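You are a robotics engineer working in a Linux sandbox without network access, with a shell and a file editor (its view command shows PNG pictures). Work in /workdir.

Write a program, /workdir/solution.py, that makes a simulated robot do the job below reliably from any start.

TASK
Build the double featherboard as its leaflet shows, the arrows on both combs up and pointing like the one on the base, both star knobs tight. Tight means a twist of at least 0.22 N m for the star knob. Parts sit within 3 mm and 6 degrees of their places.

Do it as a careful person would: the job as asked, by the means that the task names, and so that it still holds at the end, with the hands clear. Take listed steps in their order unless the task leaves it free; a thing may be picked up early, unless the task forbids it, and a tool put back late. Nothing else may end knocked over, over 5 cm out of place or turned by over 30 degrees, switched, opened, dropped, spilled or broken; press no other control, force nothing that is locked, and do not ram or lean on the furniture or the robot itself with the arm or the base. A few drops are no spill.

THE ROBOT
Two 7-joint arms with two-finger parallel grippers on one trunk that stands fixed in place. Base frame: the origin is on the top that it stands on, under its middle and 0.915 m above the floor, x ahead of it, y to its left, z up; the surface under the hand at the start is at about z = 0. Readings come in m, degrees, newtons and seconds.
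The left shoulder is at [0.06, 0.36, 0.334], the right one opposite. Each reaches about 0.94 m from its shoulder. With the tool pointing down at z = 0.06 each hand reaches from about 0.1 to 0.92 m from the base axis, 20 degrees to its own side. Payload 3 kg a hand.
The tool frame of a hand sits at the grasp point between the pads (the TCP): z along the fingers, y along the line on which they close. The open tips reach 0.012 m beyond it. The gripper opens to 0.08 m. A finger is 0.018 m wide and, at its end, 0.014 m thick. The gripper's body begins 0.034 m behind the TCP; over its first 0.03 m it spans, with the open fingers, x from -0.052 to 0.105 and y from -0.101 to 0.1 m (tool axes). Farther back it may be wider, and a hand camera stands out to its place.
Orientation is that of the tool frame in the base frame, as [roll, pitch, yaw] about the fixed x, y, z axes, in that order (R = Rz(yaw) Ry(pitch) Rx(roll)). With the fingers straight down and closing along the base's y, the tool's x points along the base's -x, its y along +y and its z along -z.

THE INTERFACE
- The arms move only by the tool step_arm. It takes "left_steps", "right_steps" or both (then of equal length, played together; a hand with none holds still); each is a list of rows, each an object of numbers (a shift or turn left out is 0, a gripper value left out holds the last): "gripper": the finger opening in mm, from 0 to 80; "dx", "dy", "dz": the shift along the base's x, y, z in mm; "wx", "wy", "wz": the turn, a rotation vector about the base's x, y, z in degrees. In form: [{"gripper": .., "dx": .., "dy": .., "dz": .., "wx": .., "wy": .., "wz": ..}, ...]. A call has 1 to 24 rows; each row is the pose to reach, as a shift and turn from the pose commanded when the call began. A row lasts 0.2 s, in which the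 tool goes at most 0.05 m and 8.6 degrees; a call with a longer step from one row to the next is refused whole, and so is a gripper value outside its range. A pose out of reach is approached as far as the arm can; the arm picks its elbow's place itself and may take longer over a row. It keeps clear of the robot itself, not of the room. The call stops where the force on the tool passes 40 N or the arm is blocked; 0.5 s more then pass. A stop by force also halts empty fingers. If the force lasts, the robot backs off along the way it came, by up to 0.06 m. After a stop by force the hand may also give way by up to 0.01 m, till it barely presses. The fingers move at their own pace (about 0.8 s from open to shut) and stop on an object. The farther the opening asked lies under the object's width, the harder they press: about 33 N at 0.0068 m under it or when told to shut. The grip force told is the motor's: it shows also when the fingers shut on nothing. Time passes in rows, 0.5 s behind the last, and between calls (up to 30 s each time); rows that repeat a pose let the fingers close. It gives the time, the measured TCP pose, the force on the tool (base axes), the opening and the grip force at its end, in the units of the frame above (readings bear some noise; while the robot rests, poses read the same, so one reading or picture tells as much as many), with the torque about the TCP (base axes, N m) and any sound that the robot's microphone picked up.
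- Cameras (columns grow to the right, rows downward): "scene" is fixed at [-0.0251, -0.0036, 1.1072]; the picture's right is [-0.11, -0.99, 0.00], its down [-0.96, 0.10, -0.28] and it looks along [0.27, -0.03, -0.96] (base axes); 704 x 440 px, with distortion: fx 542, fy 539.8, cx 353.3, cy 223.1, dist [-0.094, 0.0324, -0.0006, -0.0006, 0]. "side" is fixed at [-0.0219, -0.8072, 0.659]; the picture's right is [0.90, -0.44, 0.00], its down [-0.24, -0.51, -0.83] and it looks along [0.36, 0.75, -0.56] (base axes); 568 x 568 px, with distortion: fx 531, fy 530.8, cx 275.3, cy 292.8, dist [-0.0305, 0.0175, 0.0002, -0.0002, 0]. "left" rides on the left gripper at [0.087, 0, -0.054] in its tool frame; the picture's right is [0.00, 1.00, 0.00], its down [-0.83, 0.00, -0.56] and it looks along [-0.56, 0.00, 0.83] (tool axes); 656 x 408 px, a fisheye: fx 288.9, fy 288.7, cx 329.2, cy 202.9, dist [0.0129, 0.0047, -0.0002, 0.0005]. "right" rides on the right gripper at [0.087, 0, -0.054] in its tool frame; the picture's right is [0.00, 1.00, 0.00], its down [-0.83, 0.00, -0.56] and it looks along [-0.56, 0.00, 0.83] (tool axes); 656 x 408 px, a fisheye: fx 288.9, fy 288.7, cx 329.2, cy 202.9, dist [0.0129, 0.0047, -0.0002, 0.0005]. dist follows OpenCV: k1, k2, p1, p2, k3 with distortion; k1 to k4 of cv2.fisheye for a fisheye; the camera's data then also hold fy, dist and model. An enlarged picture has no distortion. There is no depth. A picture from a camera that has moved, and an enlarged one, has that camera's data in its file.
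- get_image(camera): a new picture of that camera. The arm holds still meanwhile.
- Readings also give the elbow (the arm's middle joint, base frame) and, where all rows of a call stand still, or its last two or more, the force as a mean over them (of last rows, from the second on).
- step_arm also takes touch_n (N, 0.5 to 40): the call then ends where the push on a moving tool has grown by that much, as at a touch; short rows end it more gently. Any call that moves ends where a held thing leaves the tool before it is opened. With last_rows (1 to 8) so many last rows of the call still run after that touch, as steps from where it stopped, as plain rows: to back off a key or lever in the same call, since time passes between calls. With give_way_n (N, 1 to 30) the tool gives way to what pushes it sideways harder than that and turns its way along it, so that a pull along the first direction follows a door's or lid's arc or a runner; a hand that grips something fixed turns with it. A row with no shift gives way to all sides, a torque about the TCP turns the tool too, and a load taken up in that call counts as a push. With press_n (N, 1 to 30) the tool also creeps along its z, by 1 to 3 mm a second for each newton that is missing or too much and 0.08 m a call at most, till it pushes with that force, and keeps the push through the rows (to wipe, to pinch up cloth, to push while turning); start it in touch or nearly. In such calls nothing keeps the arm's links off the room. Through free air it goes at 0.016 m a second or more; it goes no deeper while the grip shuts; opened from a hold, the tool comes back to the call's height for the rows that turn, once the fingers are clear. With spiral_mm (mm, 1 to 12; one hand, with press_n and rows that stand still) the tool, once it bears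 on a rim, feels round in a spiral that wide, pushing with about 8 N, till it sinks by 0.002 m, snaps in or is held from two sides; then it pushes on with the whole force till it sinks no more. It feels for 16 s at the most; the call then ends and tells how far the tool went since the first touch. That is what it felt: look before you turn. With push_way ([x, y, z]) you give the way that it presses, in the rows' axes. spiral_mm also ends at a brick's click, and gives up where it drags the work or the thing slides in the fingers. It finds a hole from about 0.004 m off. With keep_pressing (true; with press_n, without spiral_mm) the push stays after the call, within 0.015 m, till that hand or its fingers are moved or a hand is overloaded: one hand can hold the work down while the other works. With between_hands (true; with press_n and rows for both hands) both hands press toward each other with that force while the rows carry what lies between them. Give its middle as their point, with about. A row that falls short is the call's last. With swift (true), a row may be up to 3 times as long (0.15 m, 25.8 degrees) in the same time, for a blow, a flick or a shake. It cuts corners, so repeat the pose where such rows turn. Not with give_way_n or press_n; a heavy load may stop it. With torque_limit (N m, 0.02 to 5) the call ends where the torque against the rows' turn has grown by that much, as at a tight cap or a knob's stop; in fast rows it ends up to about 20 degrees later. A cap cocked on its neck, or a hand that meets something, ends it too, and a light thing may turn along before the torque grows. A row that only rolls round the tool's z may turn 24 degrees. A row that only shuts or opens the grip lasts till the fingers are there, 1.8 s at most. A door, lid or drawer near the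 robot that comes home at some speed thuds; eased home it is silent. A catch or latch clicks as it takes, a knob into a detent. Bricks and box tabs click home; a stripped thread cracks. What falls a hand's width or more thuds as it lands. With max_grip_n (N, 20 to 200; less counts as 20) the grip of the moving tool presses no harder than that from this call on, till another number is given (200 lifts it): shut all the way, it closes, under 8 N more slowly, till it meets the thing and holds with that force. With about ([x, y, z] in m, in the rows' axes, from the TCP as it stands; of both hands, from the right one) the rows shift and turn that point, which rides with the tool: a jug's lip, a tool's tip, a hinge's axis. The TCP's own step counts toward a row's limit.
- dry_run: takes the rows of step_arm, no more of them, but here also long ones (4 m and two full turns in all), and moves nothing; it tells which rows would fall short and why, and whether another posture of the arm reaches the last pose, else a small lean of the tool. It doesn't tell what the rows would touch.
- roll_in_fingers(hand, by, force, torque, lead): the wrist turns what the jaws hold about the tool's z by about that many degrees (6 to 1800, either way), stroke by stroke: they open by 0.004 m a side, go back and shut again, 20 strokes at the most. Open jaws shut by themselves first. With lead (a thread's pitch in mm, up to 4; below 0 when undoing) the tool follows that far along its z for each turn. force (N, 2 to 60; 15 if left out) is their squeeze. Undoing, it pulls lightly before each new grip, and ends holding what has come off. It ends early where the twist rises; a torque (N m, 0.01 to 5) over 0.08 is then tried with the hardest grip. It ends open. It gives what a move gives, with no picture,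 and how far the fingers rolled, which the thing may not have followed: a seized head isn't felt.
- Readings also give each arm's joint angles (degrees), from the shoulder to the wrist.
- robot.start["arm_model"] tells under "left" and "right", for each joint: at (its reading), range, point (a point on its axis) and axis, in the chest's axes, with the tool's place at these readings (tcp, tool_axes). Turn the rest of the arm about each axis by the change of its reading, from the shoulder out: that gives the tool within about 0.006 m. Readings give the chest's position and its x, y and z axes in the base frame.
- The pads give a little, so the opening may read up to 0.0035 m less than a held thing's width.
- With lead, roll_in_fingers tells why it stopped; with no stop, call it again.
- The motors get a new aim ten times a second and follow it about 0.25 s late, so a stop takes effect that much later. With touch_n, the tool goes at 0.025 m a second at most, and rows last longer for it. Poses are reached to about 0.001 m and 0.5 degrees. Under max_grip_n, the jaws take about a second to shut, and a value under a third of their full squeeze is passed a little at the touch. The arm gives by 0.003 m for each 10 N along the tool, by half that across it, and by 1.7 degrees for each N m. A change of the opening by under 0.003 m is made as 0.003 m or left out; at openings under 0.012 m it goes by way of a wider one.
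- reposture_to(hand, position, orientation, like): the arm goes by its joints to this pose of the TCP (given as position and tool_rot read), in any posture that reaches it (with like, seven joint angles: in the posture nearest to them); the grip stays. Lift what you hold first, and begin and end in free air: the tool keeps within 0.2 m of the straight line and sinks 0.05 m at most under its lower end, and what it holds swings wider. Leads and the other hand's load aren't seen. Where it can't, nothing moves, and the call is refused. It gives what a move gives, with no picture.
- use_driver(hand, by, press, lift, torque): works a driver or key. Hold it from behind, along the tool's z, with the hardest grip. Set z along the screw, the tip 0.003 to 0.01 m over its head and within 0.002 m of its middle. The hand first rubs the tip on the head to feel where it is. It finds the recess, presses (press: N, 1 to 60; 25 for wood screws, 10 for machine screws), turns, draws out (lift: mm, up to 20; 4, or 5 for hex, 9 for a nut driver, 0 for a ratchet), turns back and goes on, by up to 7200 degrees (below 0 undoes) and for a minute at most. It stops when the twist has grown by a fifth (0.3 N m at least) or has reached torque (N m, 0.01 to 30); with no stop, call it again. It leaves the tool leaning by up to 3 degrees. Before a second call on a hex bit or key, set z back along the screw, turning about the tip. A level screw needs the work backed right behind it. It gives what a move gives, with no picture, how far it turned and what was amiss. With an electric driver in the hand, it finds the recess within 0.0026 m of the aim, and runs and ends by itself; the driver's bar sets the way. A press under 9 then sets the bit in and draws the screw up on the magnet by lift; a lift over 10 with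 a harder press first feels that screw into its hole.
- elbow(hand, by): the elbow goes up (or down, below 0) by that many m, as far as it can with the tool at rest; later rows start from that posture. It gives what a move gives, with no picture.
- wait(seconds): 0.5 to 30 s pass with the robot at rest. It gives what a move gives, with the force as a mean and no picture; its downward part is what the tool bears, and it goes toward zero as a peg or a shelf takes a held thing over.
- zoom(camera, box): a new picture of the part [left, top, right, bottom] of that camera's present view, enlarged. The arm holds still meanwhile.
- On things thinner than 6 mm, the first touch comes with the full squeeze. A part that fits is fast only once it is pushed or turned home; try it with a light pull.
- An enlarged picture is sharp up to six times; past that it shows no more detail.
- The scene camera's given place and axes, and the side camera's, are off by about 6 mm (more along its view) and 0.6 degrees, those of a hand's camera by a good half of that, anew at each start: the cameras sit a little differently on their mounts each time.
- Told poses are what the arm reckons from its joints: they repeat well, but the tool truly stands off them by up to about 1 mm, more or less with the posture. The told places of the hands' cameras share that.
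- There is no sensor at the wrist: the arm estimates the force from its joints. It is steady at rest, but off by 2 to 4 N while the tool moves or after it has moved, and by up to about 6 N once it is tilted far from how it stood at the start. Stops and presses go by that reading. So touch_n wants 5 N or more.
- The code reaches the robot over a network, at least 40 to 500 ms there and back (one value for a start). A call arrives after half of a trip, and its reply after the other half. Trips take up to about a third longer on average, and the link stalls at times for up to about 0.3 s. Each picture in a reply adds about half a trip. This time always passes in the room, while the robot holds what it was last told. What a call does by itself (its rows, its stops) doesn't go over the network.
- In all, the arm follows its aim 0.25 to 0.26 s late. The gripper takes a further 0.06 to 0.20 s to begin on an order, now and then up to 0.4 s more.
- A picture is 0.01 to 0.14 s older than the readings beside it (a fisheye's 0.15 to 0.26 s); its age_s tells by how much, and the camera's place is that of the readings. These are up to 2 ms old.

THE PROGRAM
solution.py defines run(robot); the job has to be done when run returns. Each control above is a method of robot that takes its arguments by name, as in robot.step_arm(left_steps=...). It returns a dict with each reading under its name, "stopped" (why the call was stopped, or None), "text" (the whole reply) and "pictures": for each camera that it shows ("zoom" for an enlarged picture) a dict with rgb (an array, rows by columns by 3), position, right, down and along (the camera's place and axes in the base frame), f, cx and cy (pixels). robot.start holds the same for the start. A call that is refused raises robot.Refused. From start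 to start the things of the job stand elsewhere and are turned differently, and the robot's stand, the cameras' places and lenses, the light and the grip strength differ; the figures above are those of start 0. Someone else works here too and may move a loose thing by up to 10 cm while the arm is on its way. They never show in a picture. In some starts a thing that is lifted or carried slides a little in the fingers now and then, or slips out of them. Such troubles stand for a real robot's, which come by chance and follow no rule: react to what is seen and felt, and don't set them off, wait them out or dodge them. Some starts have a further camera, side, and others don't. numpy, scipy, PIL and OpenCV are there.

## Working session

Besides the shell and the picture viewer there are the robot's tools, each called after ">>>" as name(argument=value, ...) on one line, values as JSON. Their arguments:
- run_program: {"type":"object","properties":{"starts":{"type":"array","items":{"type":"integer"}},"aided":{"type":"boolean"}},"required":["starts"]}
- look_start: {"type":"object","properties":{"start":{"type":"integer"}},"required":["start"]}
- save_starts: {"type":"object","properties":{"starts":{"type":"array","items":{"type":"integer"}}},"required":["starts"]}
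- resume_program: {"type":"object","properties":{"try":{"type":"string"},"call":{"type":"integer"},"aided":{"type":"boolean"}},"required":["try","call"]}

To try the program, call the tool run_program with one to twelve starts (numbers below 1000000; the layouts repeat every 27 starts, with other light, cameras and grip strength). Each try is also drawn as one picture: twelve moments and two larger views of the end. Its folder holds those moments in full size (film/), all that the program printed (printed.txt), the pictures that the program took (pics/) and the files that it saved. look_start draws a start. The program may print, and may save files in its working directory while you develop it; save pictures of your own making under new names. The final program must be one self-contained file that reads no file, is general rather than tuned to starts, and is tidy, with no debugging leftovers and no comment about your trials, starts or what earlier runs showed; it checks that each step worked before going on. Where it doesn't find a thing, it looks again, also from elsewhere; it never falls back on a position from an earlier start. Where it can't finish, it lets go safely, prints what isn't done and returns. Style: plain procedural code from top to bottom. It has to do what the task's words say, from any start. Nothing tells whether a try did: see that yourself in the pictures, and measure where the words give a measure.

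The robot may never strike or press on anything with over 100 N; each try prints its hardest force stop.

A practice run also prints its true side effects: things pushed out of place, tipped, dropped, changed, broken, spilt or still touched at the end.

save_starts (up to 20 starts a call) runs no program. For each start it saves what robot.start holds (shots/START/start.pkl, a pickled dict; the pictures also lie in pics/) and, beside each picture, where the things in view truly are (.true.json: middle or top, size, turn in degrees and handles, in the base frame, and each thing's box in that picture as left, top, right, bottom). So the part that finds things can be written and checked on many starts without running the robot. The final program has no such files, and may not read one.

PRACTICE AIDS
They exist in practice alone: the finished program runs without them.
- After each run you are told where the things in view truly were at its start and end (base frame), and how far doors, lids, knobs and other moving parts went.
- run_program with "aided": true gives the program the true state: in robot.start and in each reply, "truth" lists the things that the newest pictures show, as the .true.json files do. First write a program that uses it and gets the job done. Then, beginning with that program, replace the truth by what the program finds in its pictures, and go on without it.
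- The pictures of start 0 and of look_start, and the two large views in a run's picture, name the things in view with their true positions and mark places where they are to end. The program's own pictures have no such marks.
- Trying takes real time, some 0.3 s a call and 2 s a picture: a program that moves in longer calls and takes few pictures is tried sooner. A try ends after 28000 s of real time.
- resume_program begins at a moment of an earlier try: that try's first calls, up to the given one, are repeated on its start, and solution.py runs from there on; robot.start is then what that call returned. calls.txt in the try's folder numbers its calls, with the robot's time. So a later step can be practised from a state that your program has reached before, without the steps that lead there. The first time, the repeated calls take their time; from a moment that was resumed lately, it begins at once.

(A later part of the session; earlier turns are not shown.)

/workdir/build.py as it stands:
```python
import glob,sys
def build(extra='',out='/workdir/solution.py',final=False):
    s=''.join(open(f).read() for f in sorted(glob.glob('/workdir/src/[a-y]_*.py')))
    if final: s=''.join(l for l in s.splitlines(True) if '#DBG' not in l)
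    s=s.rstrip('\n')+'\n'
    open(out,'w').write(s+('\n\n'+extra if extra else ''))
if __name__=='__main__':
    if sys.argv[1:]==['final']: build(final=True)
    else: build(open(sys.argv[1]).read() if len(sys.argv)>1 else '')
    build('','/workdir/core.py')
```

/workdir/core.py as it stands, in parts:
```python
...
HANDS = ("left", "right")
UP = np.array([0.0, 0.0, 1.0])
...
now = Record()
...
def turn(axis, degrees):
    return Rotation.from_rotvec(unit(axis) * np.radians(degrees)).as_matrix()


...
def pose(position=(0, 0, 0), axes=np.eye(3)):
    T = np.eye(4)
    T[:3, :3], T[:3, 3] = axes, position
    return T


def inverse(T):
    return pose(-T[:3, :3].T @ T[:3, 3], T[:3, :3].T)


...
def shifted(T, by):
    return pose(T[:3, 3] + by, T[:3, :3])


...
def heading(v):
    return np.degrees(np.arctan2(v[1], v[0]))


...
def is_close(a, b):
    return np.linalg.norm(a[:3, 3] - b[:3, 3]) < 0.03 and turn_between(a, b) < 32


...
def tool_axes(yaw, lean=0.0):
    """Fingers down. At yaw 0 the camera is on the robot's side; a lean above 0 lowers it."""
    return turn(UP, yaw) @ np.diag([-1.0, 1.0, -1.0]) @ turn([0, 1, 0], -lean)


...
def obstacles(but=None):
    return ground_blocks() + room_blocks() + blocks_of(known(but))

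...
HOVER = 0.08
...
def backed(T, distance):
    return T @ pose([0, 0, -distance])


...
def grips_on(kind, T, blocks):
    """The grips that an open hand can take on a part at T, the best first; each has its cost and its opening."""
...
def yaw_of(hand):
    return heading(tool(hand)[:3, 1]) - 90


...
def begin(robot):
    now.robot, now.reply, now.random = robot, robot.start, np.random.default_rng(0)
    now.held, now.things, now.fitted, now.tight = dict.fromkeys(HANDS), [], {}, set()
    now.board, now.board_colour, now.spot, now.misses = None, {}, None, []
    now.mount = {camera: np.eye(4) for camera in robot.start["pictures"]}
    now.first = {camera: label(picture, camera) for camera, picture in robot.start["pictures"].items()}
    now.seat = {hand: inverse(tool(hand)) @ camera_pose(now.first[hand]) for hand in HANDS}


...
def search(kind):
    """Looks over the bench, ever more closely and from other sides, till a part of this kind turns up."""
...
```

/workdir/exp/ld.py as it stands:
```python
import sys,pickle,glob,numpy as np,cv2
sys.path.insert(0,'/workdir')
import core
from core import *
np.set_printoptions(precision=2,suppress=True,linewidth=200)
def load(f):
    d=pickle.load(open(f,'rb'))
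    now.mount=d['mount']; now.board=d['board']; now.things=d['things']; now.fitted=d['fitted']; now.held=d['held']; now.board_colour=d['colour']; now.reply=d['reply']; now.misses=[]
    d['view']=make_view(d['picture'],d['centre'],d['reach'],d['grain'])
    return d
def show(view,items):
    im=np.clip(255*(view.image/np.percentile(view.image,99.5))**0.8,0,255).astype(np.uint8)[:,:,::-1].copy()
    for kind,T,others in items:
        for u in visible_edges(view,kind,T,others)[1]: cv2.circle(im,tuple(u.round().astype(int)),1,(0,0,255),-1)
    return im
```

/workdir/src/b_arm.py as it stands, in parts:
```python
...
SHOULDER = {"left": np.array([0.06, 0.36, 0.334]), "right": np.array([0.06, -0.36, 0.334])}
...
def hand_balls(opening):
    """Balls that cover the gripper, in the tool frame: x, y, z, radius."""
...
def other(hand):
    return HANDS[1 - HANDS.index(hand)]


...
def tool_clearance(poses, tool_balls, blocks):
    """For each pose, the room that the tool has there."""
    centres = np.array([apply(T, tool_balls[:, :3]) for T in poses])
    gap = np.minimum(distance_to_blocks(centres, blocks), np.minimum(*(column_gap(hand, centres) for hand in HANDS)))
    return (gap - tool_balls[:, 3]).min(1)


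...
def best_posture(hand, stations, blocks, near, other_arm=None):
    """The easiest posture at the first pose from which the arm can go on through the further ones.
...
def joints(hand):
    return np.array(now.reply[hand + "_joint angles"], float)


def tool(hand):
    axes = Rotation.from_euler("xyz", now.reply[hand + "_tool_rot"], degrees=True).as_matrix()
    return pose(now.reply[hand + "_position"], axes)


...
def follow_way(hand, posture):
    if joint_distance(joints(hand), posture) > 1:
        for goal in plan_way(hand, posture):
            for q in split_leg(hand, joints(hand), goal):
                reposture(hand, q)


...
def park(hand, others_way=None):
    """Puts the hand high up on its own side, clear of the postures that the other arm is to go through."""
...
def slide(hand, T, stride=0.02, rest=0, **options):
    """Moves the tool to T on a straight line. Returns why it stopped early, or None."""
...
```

```bash
cd /workdir && python3 brief.py 024
```

```text
== 024_start57
[4] scan left [0.287 0.234 0.012] [(comb,[363,284,26],180,0.62),(comb,[232,285,26],3,0.77),(base,[234,49,28],0,0.48),(spacer,[166,116,22],1,0.64)]
[26] scan right [ 0.2782 -0.2018 0.012 ] [(comb,[363,284,26],180,0.62),(comb,[232,285,26],3,0.77),(base,[234,49,28],0,0.48),(spacer,[166,116,22],1,0.64),(knob,[262,-371,18],89,0.49),(washer,[306,-186,21],0,0.81),(spacer,[328,-82,22],3,0.71),(knob,[380,-24,24],1,0.56),(washer,[216,-186,21],0,0.9)]
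[51] grasp right comb True opening 0.055 off [-0.1 -0.2 12.2]
[52] STOP step_arm stopped in row 2 (right hand): the held thing left the tool; the commanded pose is now the measured one
At the lower comb: a comb slipped out of the right hand
[61] scan left [0.2351 0.2847 0.012 ] [(base,[234,49,28],0,0.48),(knob,[262,-371,18],89,0.49),(washer,[306,-186,21],0,0.81),(spacer,[328,-82,22],3,0.71),(knob,[380,-24,24],1,0.56),(washer,[216,-186,21],0,0.9),(comb,[363,284,26],180,0.63),(comb,[246,284,27],1,0.81),(spacer,[166,115,22],1,0.7)]
[82] hover right comb 0.76 then 0.76 colour True at [0.2483 0.2843 0.0267] moved [2.2 0.1 0. ] tilt 1
[95] base right 0.41 at [0.2598 0.0504 0.011 ] moved [ 3.2 1.5 -1.1] yaw -0.6
[118] hover right spacer 0.84 then 0.81 colour True at [ 0.3323 -0.0818 0.022 ] moved [ 4.1 -0.2 0. ] tilt 0
At the first spacer: the right hand got no proper hold of a spacer
[137] scan right [ 0.3281 -0.0816 0.012 ] [(knob,[262,-371,18],89,0.49),(comb,[363,284,26],180,0.63),(spacer,[166,115,22],1,0.7),(base,[234,50,28],0,0.44),(washer,[216,-186,21],1,0.76),(washer,[306,-186,21],0,0.8),(knob,[381,-23,23],2,0.69),(spacer,[246,-67,22],9,0.79)]
[150] inspect right first spacer 0.09 False off [ 4.8 -0.1 3.5] tilt 17.6 yaw -0.0
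[157] hover right spacer 0.84 then 0.83 colour True at [ 0.2516 -0.067 0.022 ] moved [ 5.7 -0.3 0. ] tilt 0
[274] base right 0.31 at [0.261 0.0492 0.0118] moved [ 2.3 -0.5 -0.2] yaw -0.2
[558] wring True [49 45 43 36 51 40] [355 355 355 355 355 355 355] idle -0.08 force [-4.0, 1.6, 17.3] 20.0
[561] plan left knob plan_setting_down lean 10 yaw -90 cost 60 389
[570] hover left knob 0.51 then 0.51 colour True at [ 0.2653 -0.3683 0.0173] moved [ 3.5 2.8 -0.5] tilt 90
[581] held left knob 0.21 0.33 shift [-0.2 1.1 0.7] turn [ 0.1463 -0.1265 0.0553]
[581] put down left knob tilt 92 at [ 0.299 -0.2709 0.0302] lean 8
[600] plan right knob plan_setting_down lean 48 yaw 90 cost 162 314
[610] hover right knob 0.40 then 0.40 colour True at [ 0.301 -0.2721 0.0303] moved [ 1.9 -0.6 1.4] tilt 90
[621] put down right knob tilt 8 at [ 0.299 -0.2709 0.0252] lean 35
[848] wring True [30 29 43 67] [355 355 358 362 363] idle -0.03 force [0.0, 2.8, 9.4] 19.9
[872] wring True [10 32 52 50 60 64] [355 357 360 360 360 360 362] idle 0.02 force [1.3, 1.5, 14.0] 19.8
The featherboard is built and both knobs are tight.
== 024_start60
[5] scan left [0.335 0.186 0.012] [(comb,[413,235,27],180,0.58),(comb,[283,235,26],3,0.78),(base,[285,-1,28],0,0.53),(spacer,[412,112,22],1,0.72)]
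[26] scan right [ 0.3298 -0.2508 0.012 ] [(comb,[413,235,27],180,0.58),(comb,[283,235,26],3,0.78),(base,[285,-1,28],0,0.53),(spacer,[412,112,22],1,0.72),(spacer,[335,-404,11],89,0.52),(knob,[241,-317,24],1,0.74),(knob,[431,-274,24],3,0.52),(washer,[360,-235,21],0,0.81),(washer,[270,-235,21],0,0.95)]
[98] STOP reposture_to stopped (left hand): the held thing left the tool; the commanded pose is now the measured one
At the first spacer: a spacer slipped out of the left hand
[104] scan left [0.3833 0.0852 0.012 ] [(spacer,[335,-404,11],89,0.52),(knob,[241,-317,24],1,0.74),(knob,[431,-274,24],3,0.52),(washer,[360,-235,21],0,0.81),(washer,[270,-235,21],0,0.95),(comb,[414,234,28],179,0.71),(base,[286,-1,28],0,0.69),(spacer,[396,94,22],0,0.93)]
[115] inspect left first spacer 0.09 False off [ 1.5 -0.1 1.4] tilt 5.9 yaw -0.0
[148] plan right spacer plan_setting_down lean 0 yaw -85 cost 0 281
[156] hover right spacer 0.82 then 0.82 colour True at [ 0.3346 -0.404 0.0104] moved [-0.1929 0.345 -0.5766] tilt 90
[167] put down right spacer tilt 90 at [ 0.3343 -0.3205 0.023 ] lean 0
[180] plan right spacer plan_setting_down lean 48 yaw 0 cost 134 270
[187] hover right spacer 0.65 then 0.65 colour True at [ 0.333 -0.3201 0.0233] moved [-0.7 -0.1 0.9] tilt 90
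[198] put down right spacer tilt 7 at [ 0.3343 -0.3205 0.0232] lean 35
[261] hover left comb 0.70 then 0.70 colour True at [0.4145 0.2369 0.0265] moved [ 0.9 2.8 -1.3] tilt 179
[265] hover left comb 0.71 then 0.71 colour True at [0.4146 0.2367 0.0266] moved [ 0.1713 -0.1999 0.0778] tilt 179
[375] SPIRAL [ 1.2 50.2 68.9] ["left joints allow a turn about the tool's z of: [310.0, -70.0]", 'the left tool went since the first touch: [0.0013, 0.0053, -0.0001]'] [-2.3, -3.4, 7.5]
[379] base left 0.45 at [0.3109 0.0038 0.0117] moved [ 1.8 4.3 -0.2] yaw 0.9
At the first knob: reposture_to was refused: it found no way there; nothing moved
[428] scan right [ 0.2409 -0.3174 0.012 ] [(knob,[431,-274,24],3,0.52),(base,[288,3,28],0,0.69),(knob,[240,-317,24],0,0.77)]
At the first knob: the right hand got no proper hold of a knob
[476] scan right [ 0.4313 -0.2742 0.012 ] [(base,[288,3,28],0,0.69),(knob,[240,-317,24],0,0.77),(knob,[358,-308,23],5,0.7)]
[701] wring True [42 53 39 40 45 50] [356 356 356 356 356 356 356] idle -0.21 force [2.0, 6.7, 16.2] 37.6
At the second knob: reposture_to was refused: it found no way there; nothing moved
[724] scan right [ 0.2402 -0.3171 0.012 ] [(base,[289,3,28],0,0.69)]
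[746] scan left [0.3331 0.1895 0.012 ] [(base,[288,2,28],0,0.52)]
[776] scan right [ 0.3341 -0.2505 0.012 ] [(base,[288,2,28],0,0.52)]
[795] scan right [ 0.1585 -0.0009 -0. ] [(base,[289,3,28],0,0.51)]
[807] scan right [ 0.3097 -0.5006 -0. ] [(base,[289,3,28],0,0.51)]
[819] scan left [0.3575 0.4496 0. ] [(base,[289,3,28],0,0.51)]
[838] scan right [ 0.3385 -0.0005 0.012 ] [(base,[289,3,28],0,0.54)]
[842] scan right [ 0.3392 -0.2805 0.012 ] [(base,[289,3,28],0,0.54),(knob,[241,-318,24],1,0.73)]
[900] held left knob 0.36 0.44 shift [-1.5 0.4 0.7] turn [-0.1859 0.3716 0.1902]
[1092] wring True [21 36 24 43 38 43 41 36 38 59 51] [353 353 353 353 353 353 353 353 353 353 353 353] idle -0.19 force [-0.2, 4.9, 21.3] 36.8
[1116] wring True [44 26 51 77 62 68] [356 356 356 356 356 356 356] idle -0.05 force [3.0, 3.3, 17.1] 37.5
[1120] base left 0.51 at [0.3143 0.0009 0.0123] moved [ 2.7 -1.1 0.2] yaw -2.4
The featherboard is built and both knobs are tight.
```

```bash
cd /workdir && awk -F'[][]' '($2>=300 && $2<=480) || /^At/' runs/024_start60/printed.txt | sed 's/stopped in row/row/; s/; the commanded pose.*//' | cut -c1-190; echo; awk -F'[][]' '($2>=26 && $2<=52)' runs/024_start57/printed.txt | cut -c1-200 | tail -n +2
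```

```text
At the first spacer: a spacer slipped out of the left hand
[306] base right 0.30 at [ 0.3095 -0.0011  0.0118] moved [ 0.4 -0.9 -0. ] yaw 0.1
[306] held right comb 0.70 0.70 shift [ 2.   0.4 -1.1] turn [ 0.5217 -0.3913  0.3167]
[306] fitting right yaw 0 drop 0.0 cost -22
[311] over the stud [-0.1  1.3  4.7]
[314] lowered [-0.7  1.1 70.7] None
[318] seated [-0.2  2.  50.4] goal 0.05 row 10 (right hand): the force on the tool changed by as much as was asked
[318] base right 0.66 at [ 0.3095 -0.0005  0.0118] moved [-0.084   0.5515  0.0177] yaw 0.2
[318] held right comb 0.64 0.64 shift [0.5 0.  0.8] turn [-0.5141  0.4264 -0.3017]
[318] centre [-0.3  0.8 49.7] -0.19333435541446065
[323] base right 0.58 at [ 0.3095 -0.0005  0.0117] moved [ 0.0022  0.0263 -0.0979] yaw 0.1
[323] held right comb 0.63 0.63 shift [-0.3935  0.138   0.1697] turn [-0.0206 -0.0865 -0.0161]
[323] centre [-1.   1.  49.7] -0.12855268601649014
[326] base right 0.48 at [ 0.3097 -0.0007  0.0117] moved [ 0.2485 -0.2269  0.0538] yaw 0.1
[326] inspect right upper comb 0.69 True off [0.3 0.8 2.9] tilt 15.3 yaw -0.1
[326] plan left washer plan_fitting lean 0 yaw -15 cost 20 247
[336] hover left washer 0.71 then 0.70 colour True at [ 0.2689 -0.2346  0.021 ] moved [-0.6  0.7  0. ] tilt 0
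[346] grasp left washer True opening 0.0224 off [ 0.5987 -0.5303 -0.1881]
[351] base left 0.46 at [ 0.3091 -0.0005  0.0119] moved [-0.5726  0.2203  0.1543] yaw 0.0
[351] held left washer 0.75 0.75 shift [-0.8  0.2 -0.1] turn [-0.9  0.6  0. ]
[351] fitting left yaw 0 drop 0.006 cost 110
[355] over the stud [-0.  -0.3  5.1]
[357] lowered [ 0.2 44.9 77.3] row 8 (left hand): the force on the tool changed by as much as was asked
[375] SPIRAL [ 1.2 50.2 68.9] ["left joints allow a turn about the tool's z of: [310.0, -70.0]", 'the left tool went since the first touch: [0.0013, 0.0053, -0.0001]'] [-2.3, -3.4, 7.5]
[376] seated [ 1.2 50.2 68.8] goal 0.07 None
[379] base left 0.45 at [0.3109 0.0038 0.0117] moved [ 1.8  4.3 -0.2] yaw 0.9
[379] inspect left first washer 0.44 True off [-0.0688  0.4293  0.4149] tilt 3.0 yaw -0.0
[379] plan right washer plan_fitting lean 0 yaw -15 cost 20 223
[384] hover right washer 0.70 then 0.68 colour True at [ 0.359 -0.235  0.021] moved [-0.5481  0.0664  0.0089] tilt 0
[392] grasp right washer True opening 0.0224 off [0.0521 0.358  0.0075]
[398] base right 0.35 at [0.3112 0.0027 0.0118] moved [ 0.2 -1.1  0.1] yaw 1.0
[398] held right washer 0.66 0.66 shift [-0.1812 -0.508   0.0302] turn [ 0.9 -0.1  0. ]
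[398] fitting right yaw 0 drop 0.006 cost 102
[402] over the stud [-0.7 -0.7  5.1]
[405] lowered [ -0.1 -44.8  71.7] None
[407] seated [ -0.4 -45.   68.4] goal 0.07 None
[409] base right 0.47 at [0.3109 0.0037 0.0118] moved [-0.3  1.  -0. ] yaw 0.8
[409] inspect right second washer 0.79 True off [-0.1094  0.2915 -0.1138] tilt 0.1 yaw 0.0
[409] plan left knob plan_fitting lean 0 yaw -70 cost 0 166
At the first knob: reposture_to was refused: it found no way there; nothing moved
[428] scan right [ 0.2409 -0.3174  0.012 ] [('knob', [431, -274, 24], 3, 0.52), ('base', [288, 3, 28], 0, 0.69), ('knob', [240, -317, 24], 0, 0.77)]
[428] plan right knob plan_fitting lean 3 yaw 81 cost 0 72
[446] hover right knob 0.54 then 0.53 colour True at [ 0.4302 -0.2749  0.024 ] moved [-1.1 -0.7  0.4] tilt 0
[446] plan right knob plan_fitting lean 0 yaw 21 cost 0 50
[451] hover right knob 0.52 then 0.49 colour True at [ 0.4303 -0.2741  0.024 ] moved [0.1 0.8 0. ] tilt 0
[451] plan right knob plan_fitting lean 0 yaw -39 cost 0 57
[456] hover right knob 0.51 then 0.52 colour True at [ 0.4306 -0.2738  0.024 ] moved [0.3422 0.2838 0.0025] tilt 0
[468] grasp right knob True opening 0.0 off [-0.318  -0.0309  0.0069]
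At the first knob: the right hand got no proper hold of a knob
[476] scan right [ 0.4313 -0.2742  0.012 ] [('base', [288, 3, 28], 0, 0.69), ('knob', [240, -317, 24], 0, 0.77), ('knob', [358, -308, 23], 5, 0.7)]
[476] plan right knob plan_fitting lean 4 yaw -40 cost 0 103
At the second knob: reposture_to was refused: it found no way there; nothing moved

[26] plan right comb plan_fitting lean 10 yaw 90 cost 20 166
[43] hover right comb 0.76 then 0.76 colour True at [0.2352 0.2846 0.0266] moved [ 3.  -0.1  1. ] tilt 0
[51] grasp right comb True opening 0.055 off [-0.1 -0.2 12.2]
[52] STOP step_arm stopped in row 2 (right hand): the held thing left the tool; the commanded pose is now the measured one
```

```bash
cd /workdir && sed -n 12,32p runs/024_start57/calls.txt; grep -n -B3 -A3 -i refus runs/024_start60/calls.txt | head -60; awk '$2>405 && $2<430' runs/024_start60/calls.txt | head -30
```

```text
12 25.6 s reposture_to
13 25.7 s get_image
14 26.0 s zoom
15 28.6 s zoom
16 31.9 s zoom
17 35.2 s zoom
18 39.8 s reposture_to
19 41.6 s reposture_to
20 43.3 s reposture_to
21 43.4 s zoom
22 45.7 s step_arm
23 46.5 s step_arm
24 47.7 s step_arm
25 49.5 s step_arm
26 51.3 s step_arm
27 52.3 s step_arm
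28 53.5 s step_arm
29 55.1 s step_arm
30 57.0 s reposture_to
31 59.5 s reposture_to
32 60.9 s reposture_to
228 406.6 s step_arm
229 407.6 s step_arm
230 409.1 s step_arm
231 409.2 s zoom
232 409.8 s zoom
233 413.4 s reposture_to
234 415.4 s reposture_to
235 417.1 s reposture_to
236 419.2 s reposture_to
237 420.5 s reposture_to
238 423.3 s reposture_to
239 425.3 s reposture_to
240 426.7 s reposture_to
241 428.2 s step_arm
242 428.4 s get_image
243 428.6 s zoom
```

```bash
cd /workdir && cat > exp/t1.py <<'EOF'
def run(robot):
    now.robot, now.reply = robot, robot.start
    now.held = dict.fromkeys(HANDS)
    def short(r): return [l for l in r['text'].split('\n') if not l.startswith(('left_', 'chest', 'time'))]
    print(short(now.reply))
    T = tool('right')
    at = backed(T, -0.025)
    s = at[:3,3]-T[:3,3]
    rows=[dict(dx=1000*s[0]*k/5,dy=1000*s[1]*k/5,dz=1000*s[2]*k/5) for k in range(1,6)]
    print(robot.dry_run(right_steps=rows)['text'])
    print(slide('right', at, stride=0.003, rest=1, touch_n=8))
    print(short(now.reply))
    print(tool_clearance([tool('right')], hand_balls(0.074), []))
EOF
python3 build.py exp/t1.py
```

```text
(no output)
```

>>> resume_program(try="024_start57", call=24)

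```text
start 57: the program ran to its end; ended at 50 s after 2 calls; force stops 0; side effects: none; picture: runs/025_start57/film.png
truly, at the start (base frame, m): maple featherboard comb middle [0.235, 0.284, 0.027], turned -90.0 degrees; aluminium spacer middle [0.169, 0.116, 0.022], turned -87.0 degrees; brass washer middle [0.22, -0.185, 0.021], turned 180.0 degrees; maple featherboard comb middle [0.365, 0.284, 0.027], turned -90.0 degrees; aluminium spacer middle [0.332, -0.081, 0.022], turned 117.0 degrees; brass washer middle [0.31, -0.185, 0.021], turned 180.0 degrees; star knob middle [0.266, -0.37, 0.018], turned 76.0 degrees; star knob middle [0.384, -0.023, 0.024], turned -150.0 degrees; trivet leaflet middle [0.581, -0.15, 0.133], turned -90.0 degrees; ear defenders middle [0.53, -0.466, 0.041], turned -90.0 degrees; featherboard leaflet middle [0.581, 0.29, 0.133], turned -90.0 degrees; fixings box latch middle [0.414, -0.641, 0.141], turned to 0.0 degrees (shut 0.0, open 100.0); steel bench weight middle [0.27, -0.591, 0.101], turned -90.0 degrees; dowel box lid middle [0.27, -0.591, 0.068], turned -96.0 degrees; hinge middle [0.48, -0.695, 0.093], turned -90.0 degrees; dowel box middle [0.27, -0.591, 0.03], turned -96.0 degrees
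truly, at the end (base frame, m): maple featherboard comb middle [0.235, 0.284, 0.027], turned -90.0 degrees; aluminium spacer middle [0.169, 0.116, 0.022], turned -87.0 degrees; brass washer middle [0.22, -0.185, 0.021], turned 180.0 degrees; maple featherboard comb middle [0.365, 0.284, 0.027], turned -90.0 degrees; aluminium spacer middle [0.332, -0.081, 0.022], turned 117.0 degrees; brass washer middle [0.31, -0.185, 0.021], turned 180.0 degrees; star knob middle [0.266, -0.37, 0.018], turned 76.0 degrees; star knob middle [0.384, -0.023, 0.024], turned -150.0 degrees; featherboard base middle [0.237, 0.05, 0.051], turned -90.0 degrees; blue kit board middle [0.31, 0.05, 0.01], turned -90.0 degrees; featherboard leaflet middle [0.581, 0.29, 0.133], turned -90.0 degrees
truly, parts that move: fixings box latch turns from 0 (shut) to 100 (open) degrees: 0 at the start, 0 to 0 on the way, 0 at the end
['right_position: [0.2345, 0.2788, 0.0604]', 'right_tool_rot: [-179.8, 10.1, -90.0]', 'right_force: [1.7, -0.1, 0.9]', 'right_torque: [0.14, 0.12, -0.04]', 'right_opening: 0.074', 'right_grasp_force: 0.1', 'right_joint angles: [62.2, 39.9, 12.1, 108.0, -11.5, 23.5, -9.0]', 'right_elbow: [0.168, -0.1181, 0.5251]', "right joints allow a turn about the tool's z of: [0.0, -120.0]"]
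right hand would fall short: row 3, 4, 5 (row 3: the arm would meet the robot's body; short by 0.003 m and 0.0 degrees; no clear posture reaches the last pose from here; it does with the tool turned by [-11.0, 10.0, 2.0] degrees about the base axes)
None
['right_position: [0.235, 0.2801, 0.0484]', 'right_tool_rot: [-179.8, 10.1, -89.9]', 'right_force: [0.8, -0.3, 1.4]', 'right_torque: [-0.03, 0.19, -0.13]', 'right_opening: 0.074', 'right_grasp_force: 0.0', 'right_joint angles: [62.6, 41.6, 11.6, 107.2, -11.8, 22.6, -8.8]', 'right_elbow: [0.17, -0.1131, 0.5169]', "right hand out of reach, approached as far as the arm can: row 6 (row 6: the arm would meet the robot's body; short by 0.005 m and 0.0 degrees)", "right joints allow a turn about the tool's z of: [0.0, -120.0]"]
[0.0391]
```

```bash
cd /workdir && cat > exp/t1.py <<'EOF'
import re
def run(robot):
    begin(robot)
    now.board = pose([0.31, 0.05, 0])
    park('left'); park('right')
    out = []
    for hand, col, dirs in (('right', 'left', (-20, -60)), ('right', 'right', (0, 45)), ('left', 'right', (15,))):
      for d in dirs:
        for z in (0.025, 0.11):
          for yaw in (0, 45, 90, -45, -90, 180):
            for lean in (0,):
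              u = turn(UP, d)[:, 0]
              c = SHOULDER[col] * [1, 1, 0] + z * UP
              poses = [pose(c + u * r, tool_axes(yaw, lean)) for r in np.linspace(0.29, 0.08, 22)]
              found = best_posture(hand, [shifted(poses[0], [0, 0, 0.12])], [], joints(hand))
              if not found: continue
              out.append((hand, col, d, z, yaw, poses, found[1]))
    res = []
    out.sort(key=lambda o: (o[0], o[1], o[2], o[4], o[3]))
    last = None
    for hand, col, d, z, yaw, poses, q in out:
        if last != (hand, col, d, yaw):
            try:
                if last is None or last[0] != hand: park(other(hand))
                q = best_posture(hand, [pose(poses[0][:3, 3] * [1, 1, 0] + 0.23 * UP, poses[0][:3, :3])], obstacles(), joints(hand))
                if not q: continue
                follow_way(hand, q[1])
            except Trouble as t:
                print('skip', hand, col, d, yaw, t); continue
            last = (hand, col, d, yaw)
        here = tool(hand)
        rows = [dict(zip(("dx", "dy", "dz", "wx", "wy", "wz"), np.r_[1000 * (T[:3, 3] - here[:3, 3]), Rotation.from_matrix(T[:3, :3] @ here[:3, :3].T).as_rotvec(degrees=True)].tolist())) for T in poses]
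        text = robot.dry_run(**{hand + '_steps': rows})['text']
        m = re.search(r'\(row (\d+): ([^;]*); short by ([\d.]+)', text)
        if m:
            k = int(m.group(1)) - 1; T = shifted(poses[k], float(m.group(3)) * turn(UP, d)[:, 0])
            res.append((hand, col, T, m.group(2), joints(other(hand)), joints(hand)))
            print(hand[0], col[0], d, z, yaw, 'r', round(np.linalg.norm((T[:3, 3] - SHOULDER[col])[:2]), 3), m.group(2)[-22:], 'mine', tool_clearance([T], hand_balls(0.08), []).round(3))
        else: print(hand[0], col[0], d, z, yaw, text[:60])
    pickle.dump(res, open('probe.pkl', 'wb'))
EOF
python3 build.py exp/t1.py
```

```text
(no output)
```

>>> resume_program(try="024_start57", call=1)

```text
start 57: the program crashed; ended at 3 s after 0 calls; force stops 0; side effects: none; picture: runs/026_start57/film.png
truly, at the start (base frame, m): maple featherboard comb middle [0.235, 0.284, 0.027], turned -90.0 degrees; aluminium spacer middle [0.169, 0.116, 0.022], turned -87.0 degrees; brass washer middle [0.22, -0.185, 0.021], turned 180.0 degrees; maple featherboard comb middle [0.365, 0.284, 0.027], turned -90.0 degrees; aluminium spacer middle [0.332, -0.081, 0.022], turned 117.0 degrees; brass washer middle [0.31, -0.185, 0.021], turned 180.0 degrees; star knob middle [0.266, -0.37, 0.018], turned 76.0 degrees; star knob middle [0.384, -0.023, 0.024], turned -150.0 degrees; trivet leaflet middle [0.581, -0.15, 0.133], turned -90.0 degrees; ear defenders middle [0.53, -0.466, 0.041], turned -90.0 degrees; featherboard leaflet middle [0.581, 0.29, 0.133], turned -90.0 degrees; fixings box latch middle [0.414, -0.641, 0.141], turned to 0.0 degrees (shut 0.0, open 100.0); steel bench weight middle [0.27, -0.591, 0.101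], turned -90.0 degrees; dowel box lid middle [0.27, -0.591, 0.068], turned -96.0 degrees; hinge middle [0.48, -0.695, 0.093], turned -90.0 degrees; dowel box middle [0.27, -0.591, 0.03], turned -96.0 degrees
truly, at the end (base frame, m): maple featherboard comb middle [0.235, 0.284, 0.027], turned -90.0 degrees; aluminium spacer middle [0.169, 0.116, 0.022], turned -87.0 degrees; brass washer middle [0.22, -0.185, 0.021], turned 180.0 degrees; maple featherboard comb middle [0.365, 0.284, 0.027], turned -90.0 degrees; aluminium spacer middle [0.332, -0.081, 0.022], turned 117.0 degrees; brass washer middle [0.31, -0.185, 0.021], turned 180.0 degrees; star knob middle [0.266, -0.37, 0.018], turned 76.0 degrees; star knob middle [0.384, -0.023, 0.024], turned -150.0 degrees; featherboard leaflet middle [0.581, 0.29, 0.133], turned -90.0 degrees; fixings box latch middle [0.414, -0.641, 0.141], turned to 0.0 degrees (shut 0.0, open 100.0); ear defenders middle [0.53, -0.466, 0.041], turned -90.0 degrees; steel bench weight middle [0.27, -0.591, 0.101], turned -90.0 degrees; dowel box lid middle [0.27, -0.591, 0.068], turned -96.0 degrees; hinge middle [0.48, -0.695, 0.093], turned -90.0 degrees; trivet leaflet middle [0.581, -0.15, 0.133], turned -90.0 degrees; dowel box middle [0.27, -0.591, 0.03], turned -96.0 degrees
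truly, parts that move: fixings box latch turns from 0 (shut) to 100 (open) degrees: 0 at the start, 0 to 0 on the way, 0 at the end
Traceback (most recent call last):
  File "solution.py", line 1997, in run
    begin(robot)
    ~~~~~^^^^^^^
  File "solution.py", line 1854, in begin
    now.seat = {hand: inverse(tool(hand)) @ camera_pose(now.first[hand]) for hand in HANDS}
                                                        ~~~~~~~~~^^^^^^
KeyError: 'left'
```

```bash
cd /workdir && python3 - <<'EOF'
s=open('exp/t1.py').read()
s=s.replace("    begin(robot)\n","    now.robot, now.reply, now.random = robot, robot.start, np.random.default_rng(0)\n    now.held, now.things, now.fitted = dict.fromkeys(HANDS), [], {}\n")
open('exp/t1.py','w').write(s)
EOF
python3 build.py exp/t1.py
```

```text
(no output)
```

>>> resume_program(try="024_start57", call=1)

```text
start 57: the program ran to its end; ended at 127 s after 102 calls; force stops 0; side effects: none; picture: runs/027_start57/film.png
truly, at the start (base frame, m): maple featherboard comb middle [0.235, 0.284, 0.027], turned -90.0 degrees; aluminium spacer middle [0.169, 0.116, 0.022], turned -87.0 degrees; brass washer middle [0.22, -0.185, 0.021], turned 180.0 degrees; maple featherboard comb middle [0.365, 0.284, 0.027], turned -90.0 degrees; aluminium spacer middle [0.332, -0.081, 0.022], turned 117.0 degrees; brass washer middle [0.31, -0.185, 0.021], turned 180.0 degrees; star knob middle [0.266, -0.37, 0.018], turned 76.0 degrees; star knob middle [0.384, -0.023, 0.024], turned -150.0 degrees; trivet leaflet middle [0.581, -0.15, 0.133], turned -90.0 degrees; ear defenders middle [0.53, -0.466, 0.041], turned -90.0 degrees; featherboard leaflet middle [0.581, 0.29, 0.133], turned -90.0 degrees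; fixings box latch middle [0.414, -0.641, 0.141], turned to 0.0 degrees (shut 0.0, open 100.0); steel bench weight middle [0.27, -0.591, 0.101], turned -90.0 degrees; dowel box lid middle [0.27, -0.591, 0.068], turned -96.0 degrees; hinge middle [0.48, -0.695, 0.093], turned -90.0 degrees; dowel box middle [0.27, -0.591, 0.03], turned -96.0 degrees
truly, at the end (base frame, m): maple featherboard comb middle [0.235, 0.284, 0.027], turned -90.0 degrees; aluminium spacer middle [0.169, 0.116, 0.022], turned -87.0 degrees; brass washer middle [0.22, -0.185, 0.021], turned 180.0 degrees; maple featherboard comb middle [0.365, 0.284, 0.027], turned -90.0 degrees; aluminium spacer middle [0.332, -0.081, 0.022], turned 117.0 degrees; brass washer middle [0.31, -0.185, 0.021], turned 180.0 degrees; star knob middle [0.266, -0.37, 0.018], turned 76.0 degrees; star knob middle [0.384, -0.023, 0.024], turned -150.0 degrees; featherboard base middle [0.237, 0.05, 0.051], turned -90.0 degrees; blue kit board middle [0.31, 0.05, 0.01], turned -90.0 degrees; trivet leaflet middle [0.581, -0.15, 0.133], turned -90.0 degrees; featherboard leaflet middle [0.581, 0.29, 0.133], turned -90.0 degrees; ear defenders middle [0.53, -0.466, 0.041], turned -90.0 degrees
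truly, parts that move: fixings box latch turns from 0 (shut) to 100 (open) degrees: 0 at the start, 0 to 0 on the way, 0 at the end
60 0.025 45 r 0.204  meet the robot's body mine [0.037]
r l -60 0.11 45 r 0.201  meet the robot's body mine [0.038]
r l -60 0.025 90 r 0.158  meet the robot's body mine [0.032]
r l -60 0.11 90 r 0.171 uld meet the other arm mine [0.037]
r l -60 0.025 180 r 0.194  meet the robot's body mine [0.039]
r l -60 0.11 180 r 0.19  meet the robot's body mine [0.03]
r l -20 0.025 -90 r 0.204  meet the robot's body mine [0.04]
r l -20 0.11 -90 r 0.199  meet the robot's body mine [0.036]
r l -20 0.025 -45 r 0.2  meet the robot's body mine [0.036]
r l -20 0.11 -45 r 0.219 uld meet the other arm mine [0.056]
r l -20 0.025 0 r 0.207  meet the robot's body mine [0.039]
r l -20 0.11 0 r 0.17 uld meet the other arm mine [0.005]
r l -20 0.025 45 r 0.196  meet the robot's body mine [0.036]
r l -20 0.11 45 r 0.21 uld meet the other arm mine [0.048]
r l -20 0.025 90 r 0.201  meet the robot's body mine [0.037]
r l -20 0.11 90 r 0.209 uld meet the other arm mine [0.046]
r l -20 0.025 180 r 0.159 uld meet the other arm mine [0.038]
r l -20 0.11 180 r 0.13 uld meet the other arm mine [0.012]
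r r 0 0.025 -90 r 0.203  meet the robot's body mine [0.035]
r r 0 0.11 -90 r 0.261 (1 is at the shoulder) mine [0.094]
r r 0 0.025 -45 r 0.173  meet the robot's body mine [0.031]
r r 0 0.11 -45 r 0.26 (1 is at the shoulder) mine [0.108]
r r 0 0.025 0 r 0.211  meet the robot's body mine [0.037]
r r 0 0.11 0 r 0.26 (1 is at the shoulder) mine [0.088]
r r 0 0.025 45 r 0.169  meet the robot's body mine [0.027]
r r 0 0.11 45 r 0.26 (1 is at the shoulder) mine [0.108]
r r 0 0.025 90 r 0.206  meet the robot's body mine [0.038]
r r 0 0.11 90 r 0.26 (1 is at the shoulder) mine [0.093]
r r 0 0.025 180 r 0.337 (1 is at the shoulder) mine [0.215]
r r 0 0.11 180 r 0.28  meet the robot's body mine [0.158]
r r 45 0.025 -90 r 0.179  meet the robot's body mine [0.037]
r r 45 0.11 -90 r 0.259 (1 is at the shoulder) mine [0.107]
r r 45 0.025 -45 r 0.206  meet the robot's body mine [0.038]
r r 45 0.11 -45 r 0.258 (1 is at the shoulder) mine [0.091]
r r 45 0.025 0 r 0.179  meet the robot's body mine [0.037]
r r 45 0.11 0 r 0.259 (1 is at the shoulder) mine [0.107]
r r 45 0.025 45 r 0.214  meet the robot's body mine [0.04]
r r 45 0.11 45 r 0.259 (1 is at the shoulder) mine [0.087]
r r 45 0.025 90 r 0.169  meet the robot's body mine [0.027]
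r r 45 0.11 90 r 0.259 (1 is at the shoulder) mine [0.107]
r r 45 0.025 180 r 0.192 (1 is at the shoulder) mine [0.049]
r r 45 0.11 180 r 0.258 (1 is at the shoulder) mine [0.106]
```

```bash
cd /workdir/exp && head -24 ../runs/027_start57/printed.txt | cut -c1-90; cat p1.py
```

```text
l r 15 0.025 -90 r 0.204  meet the robot's body mine [0.037]
l r 15 0.11 -90 r 0.2  meet the robot's body mine [0.037]
l r 15 0.025 -45 r 0.189  meet the robot's body mine [0.034]
l r 15 0.11 -45 r 0.186  meet the robot's body mine [0.026]
l r 15 0.025 0 r 0.211  meet the robot's body mine [0.04]
l r 15 0.11 0 r 0.179 uld meet the other arm mine [0.01]
l r 15 0.025 45 r 0.19 uld meet the other arm mine [0.032]
l r 15 0.11 45 r 0.23 uld meet the other arm mine [0.072]
l r 15 0.025 90 r 0.204  meet the robot's body mine [0.037]
l r 15 0.11 90 r 0.203 uld meet the other arm mine [0.04]
l r 15 0.025 180 r 0.157  meet the robot's body mine [0.036]
l r 15 0.11 180 r 0.15 uld meet the other arm mine [0.03]
r l -60 0.025 -90 r 0.196  meet the robot's body mine [0.038]
r l -60 0.11 -90 r 0.171 uld meet the other arm mine [0.016]
r l -60 0.025 -45 r 0.213  meet the robot's body mine [0.042]
r l -60 0.11 -45 r 0.176 uld meet the other arm mine [0.007]
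r l -60 0.025 0 r 0.194  meet the robot's body mine [0.039]
r l -60 0.11 0 r 0.19  meet the robot's body mine [0.03]
r l -60 0.025 45 r 0.204  meet the robot's body mine [0.037]
r l -60 0.11 45 r 0.201  meet the robot's body mine [0.038]
r l -60 0.025 90 r 0.158  meet the robot's body mine [0.032]
r l -60 0.11 90 r 0.171 uld meet the other arm mine [0.037]
r l -60 0.025 180 r 0.194  meet the robot's body mine [0.039]
r l -60 0.11 180 r 0.19  meet the robot's body mine [0.03]
import sys; sys.path.insert(0,'/workdir')
from core import *
import core
from lib import *
import time
np.set_printoptions(precision=3,suppress=True,linewidth=160)
def world(i):
    st=load_start(i); now.reply=st; now.random=np.random.default_rng(0); now.held=dict.fromkeys(HANDS); now.fitted={}; now.misses=[]; now.things=[]
    b=true_board(i); now.board=pose([b[0],b[1],0]); add_thing('base',pose([b[0]-0.05,b[1],0.012]),1)
    add_thing('comb',pose([b[0]-0.075-0.0145,b[1]+0.234,0.02]),1); add_thing('comb',pose([b[0]+0.055+0.0145,b[1]+0.234,0.034],turn([0,1,0],180)),1)
    for p in true_parts(i):
        k=p['kind']
        if k in SMALL:
            t=p['tilt'] if p['tilt']>8 else 0
            if t in (0,180): R=turn(UP,p['yaw']+90)@turn([0,1,0],t)
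            else: R=turn(UP,p['yaw']+(0 if k=='spacer' else KY))@turn([0,1,0],t)@turn(UP,30)
            z=0.02 if k=='washer' else (0.012 if p['centre'][2]>0.02 else 0)
            add_thing(k,lay(k,R,np.r_[p['centre'][:2],z]),1)
KY=90
if __name__=='__main__':
  for i in range(int(sys.argv[1]),27,2):
    world(i); out=[]; t0=time.time()
    for n,place in enumerate(PLACES):
        for rnd in range(4):
            th=lying(place.kind)[0]; t=time.time()
            try: pl=plan_picking(th,place)
            except Trouble as e: out.append('FAIL '+str(e)); forget(th); break
            lean=angle(pl.at[:3,2],-UP)
            out.append(f"{place.kind[0]}:{pl.hand[0]}{pl.sequel.__name__[5]} l{lean:.0f} g{pl.grip.cost:.0f} c{pl.cost:.0f} {time.time()-t:.1f}s")
            forget(th)
            if pl.sequel is plan_setting_down:
                for rest in RESTS[th.kind]:
                    sd=plan_setting_down(pl.hand,pl.grip,rest,pl.posture)
                    if sd: break
                R=right_way_up(th.kind,sd.T)[:3,:3]
                if rest==0: R=upright(R)
                add_thing(th.kind,lay(th.kind,R,np.r_[middle_of(th.kind,sd.T)[:2],0.012]),2)
            else: break
        now.fitted[place.name]=Record(kind=place.kind,T=pose(place.spot))
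    print(i,round(time.time()-t0),' | '.join(out),flush=True)
```

```bash
cd /workdir/exp && cat > t2.py <<'EOF'
from ld import *
f=glob.glob('../runs/024_start60/v*_446_hover.pkl')[0]
d=load(f); now.random=np.random.default_rng(0)
kind,T,others=d['items'][0]
thing=[t for t in now.things if t.kind=='knob' and t.T[0,3]>0.4][0]; thing.T=T
print(yaw_of('right'), joints('right'))
blocks=obstacles(but=thing)
for g in grips_on('knob',T,blocks)[:10]:
    at=T@inverse(g.T)
    s=best_posture('right',[backed(at,HOVER),at,shifted(at,HOVER*UP)],blocks,joints('right'))
    print(round(g.cost),round(heading(at[:3,1])-90),is_close(tool('right'),backed(at,HOVER)),s and (round(s[0]),s[1].round()))
EOF
python3 t2.py
```

```text
80.41118171311223 [ 10.7  -1.2   2.3 162.2  -5.1  16.1 -62.6]
0 -39 False (28, array([-10.,  -1.,  23., 160.,   1.,  21.,  52.]))
0 -219 False (24, array([ -10.,   -1.,   23.,  160.,    1.,   21., -128.]))
0 21 False (23, array([ -9.,  -1.,  23., 160.,   1.,  21.,  -8.]))
0 -159 False (29, array([  -9.,   -1.,   23.,  160.,    1.,   21., -188.]))
0 81 True (24, array([-10.,  -1.,  23., 160.,   1.,  21., -68.]))
0 -99 False (71, array([-10.,  -1.,  23., 160.,   1.,  21., 112.]))
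20 -39 False (49, array([ 18.,  -2.,  -6., 163., -34.,  14.,  84.]))
20 -39 False (25, array([ -0.,   3.,  10., 154.,  14.,  31.,  37.]))
20 -219 False (23, array([  -0.,    3.,   10.,  154.,   14.,   31., -143.]))
20 -219 False (36, array([ 18.,  -2.,  -6., 163., -34.,  14., -96.]))
```

```bash
cd /workdir && grep -hE "centre|inspect .* comb" runs/021_*/printed.txt runs/023_*/printed.txt runs/024_*/printed.txt | cut -c1-100
```

```text
[106] centre [ 1.4  0.4 15.6] 0.49673032557531827
[111] centre [-0.3 -0.1 15.6] -0.026257940979661585
[116] inspect right lower comb 0.74 True off [-0.4 -0.1  2.5] tilt 12.0 yaw 0.0
[259] centre [-1.3  0.4 49.5] -0.12094849716604102
[263] inspect right upper comb 0.71 True off [ 0.2 -0.3  3.2] tilt 16.3 yaw 0.0
[63] centre [-0.5  0.5 15.8] -0.03229730374459286
[66] inspect right lower comb 0.80 True off [-0.4  1.   2.8] tilt 12.9 yaw -0.1
[199] centre [-0.9  0.4 49.5] 0.00020694045648052275
[203] inspect right upper comb 0.71 True off [0.2 0.3 2.7] tilt 16.2 yaw -0.1
[109] centre [-0.5  0.6 15.9] -0.47164732425470074
[113] inspect right lower comb 0.69 True off [-0.4  0.8  2.8] tilt 11.5 yaw -0.6
[286] centre [-1.1 -0.4 50.3] -0.07124952455177193
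[290] inspect right upper comb 0.64 True off [ 0.1 -0.5  3. ] tilt 15.9 yaw -0.2
[72] centre [ 0.6  0.9 15.6] -0.19770242300010138
[76] inspect right lower comb 0.76 True off [-1.6  0.7 -0.5] tilt 0.1 yaw -0.2
[318] centre [-0.3  0.8 49.7] -0.19333435541446065
[323] centre [-1.   1.  49.7] -0.12855268601649014
[326] inspect right upper comb 0.69 True off [0.3 0.8 2.9] tilt 15.3 yaw -0.1
```

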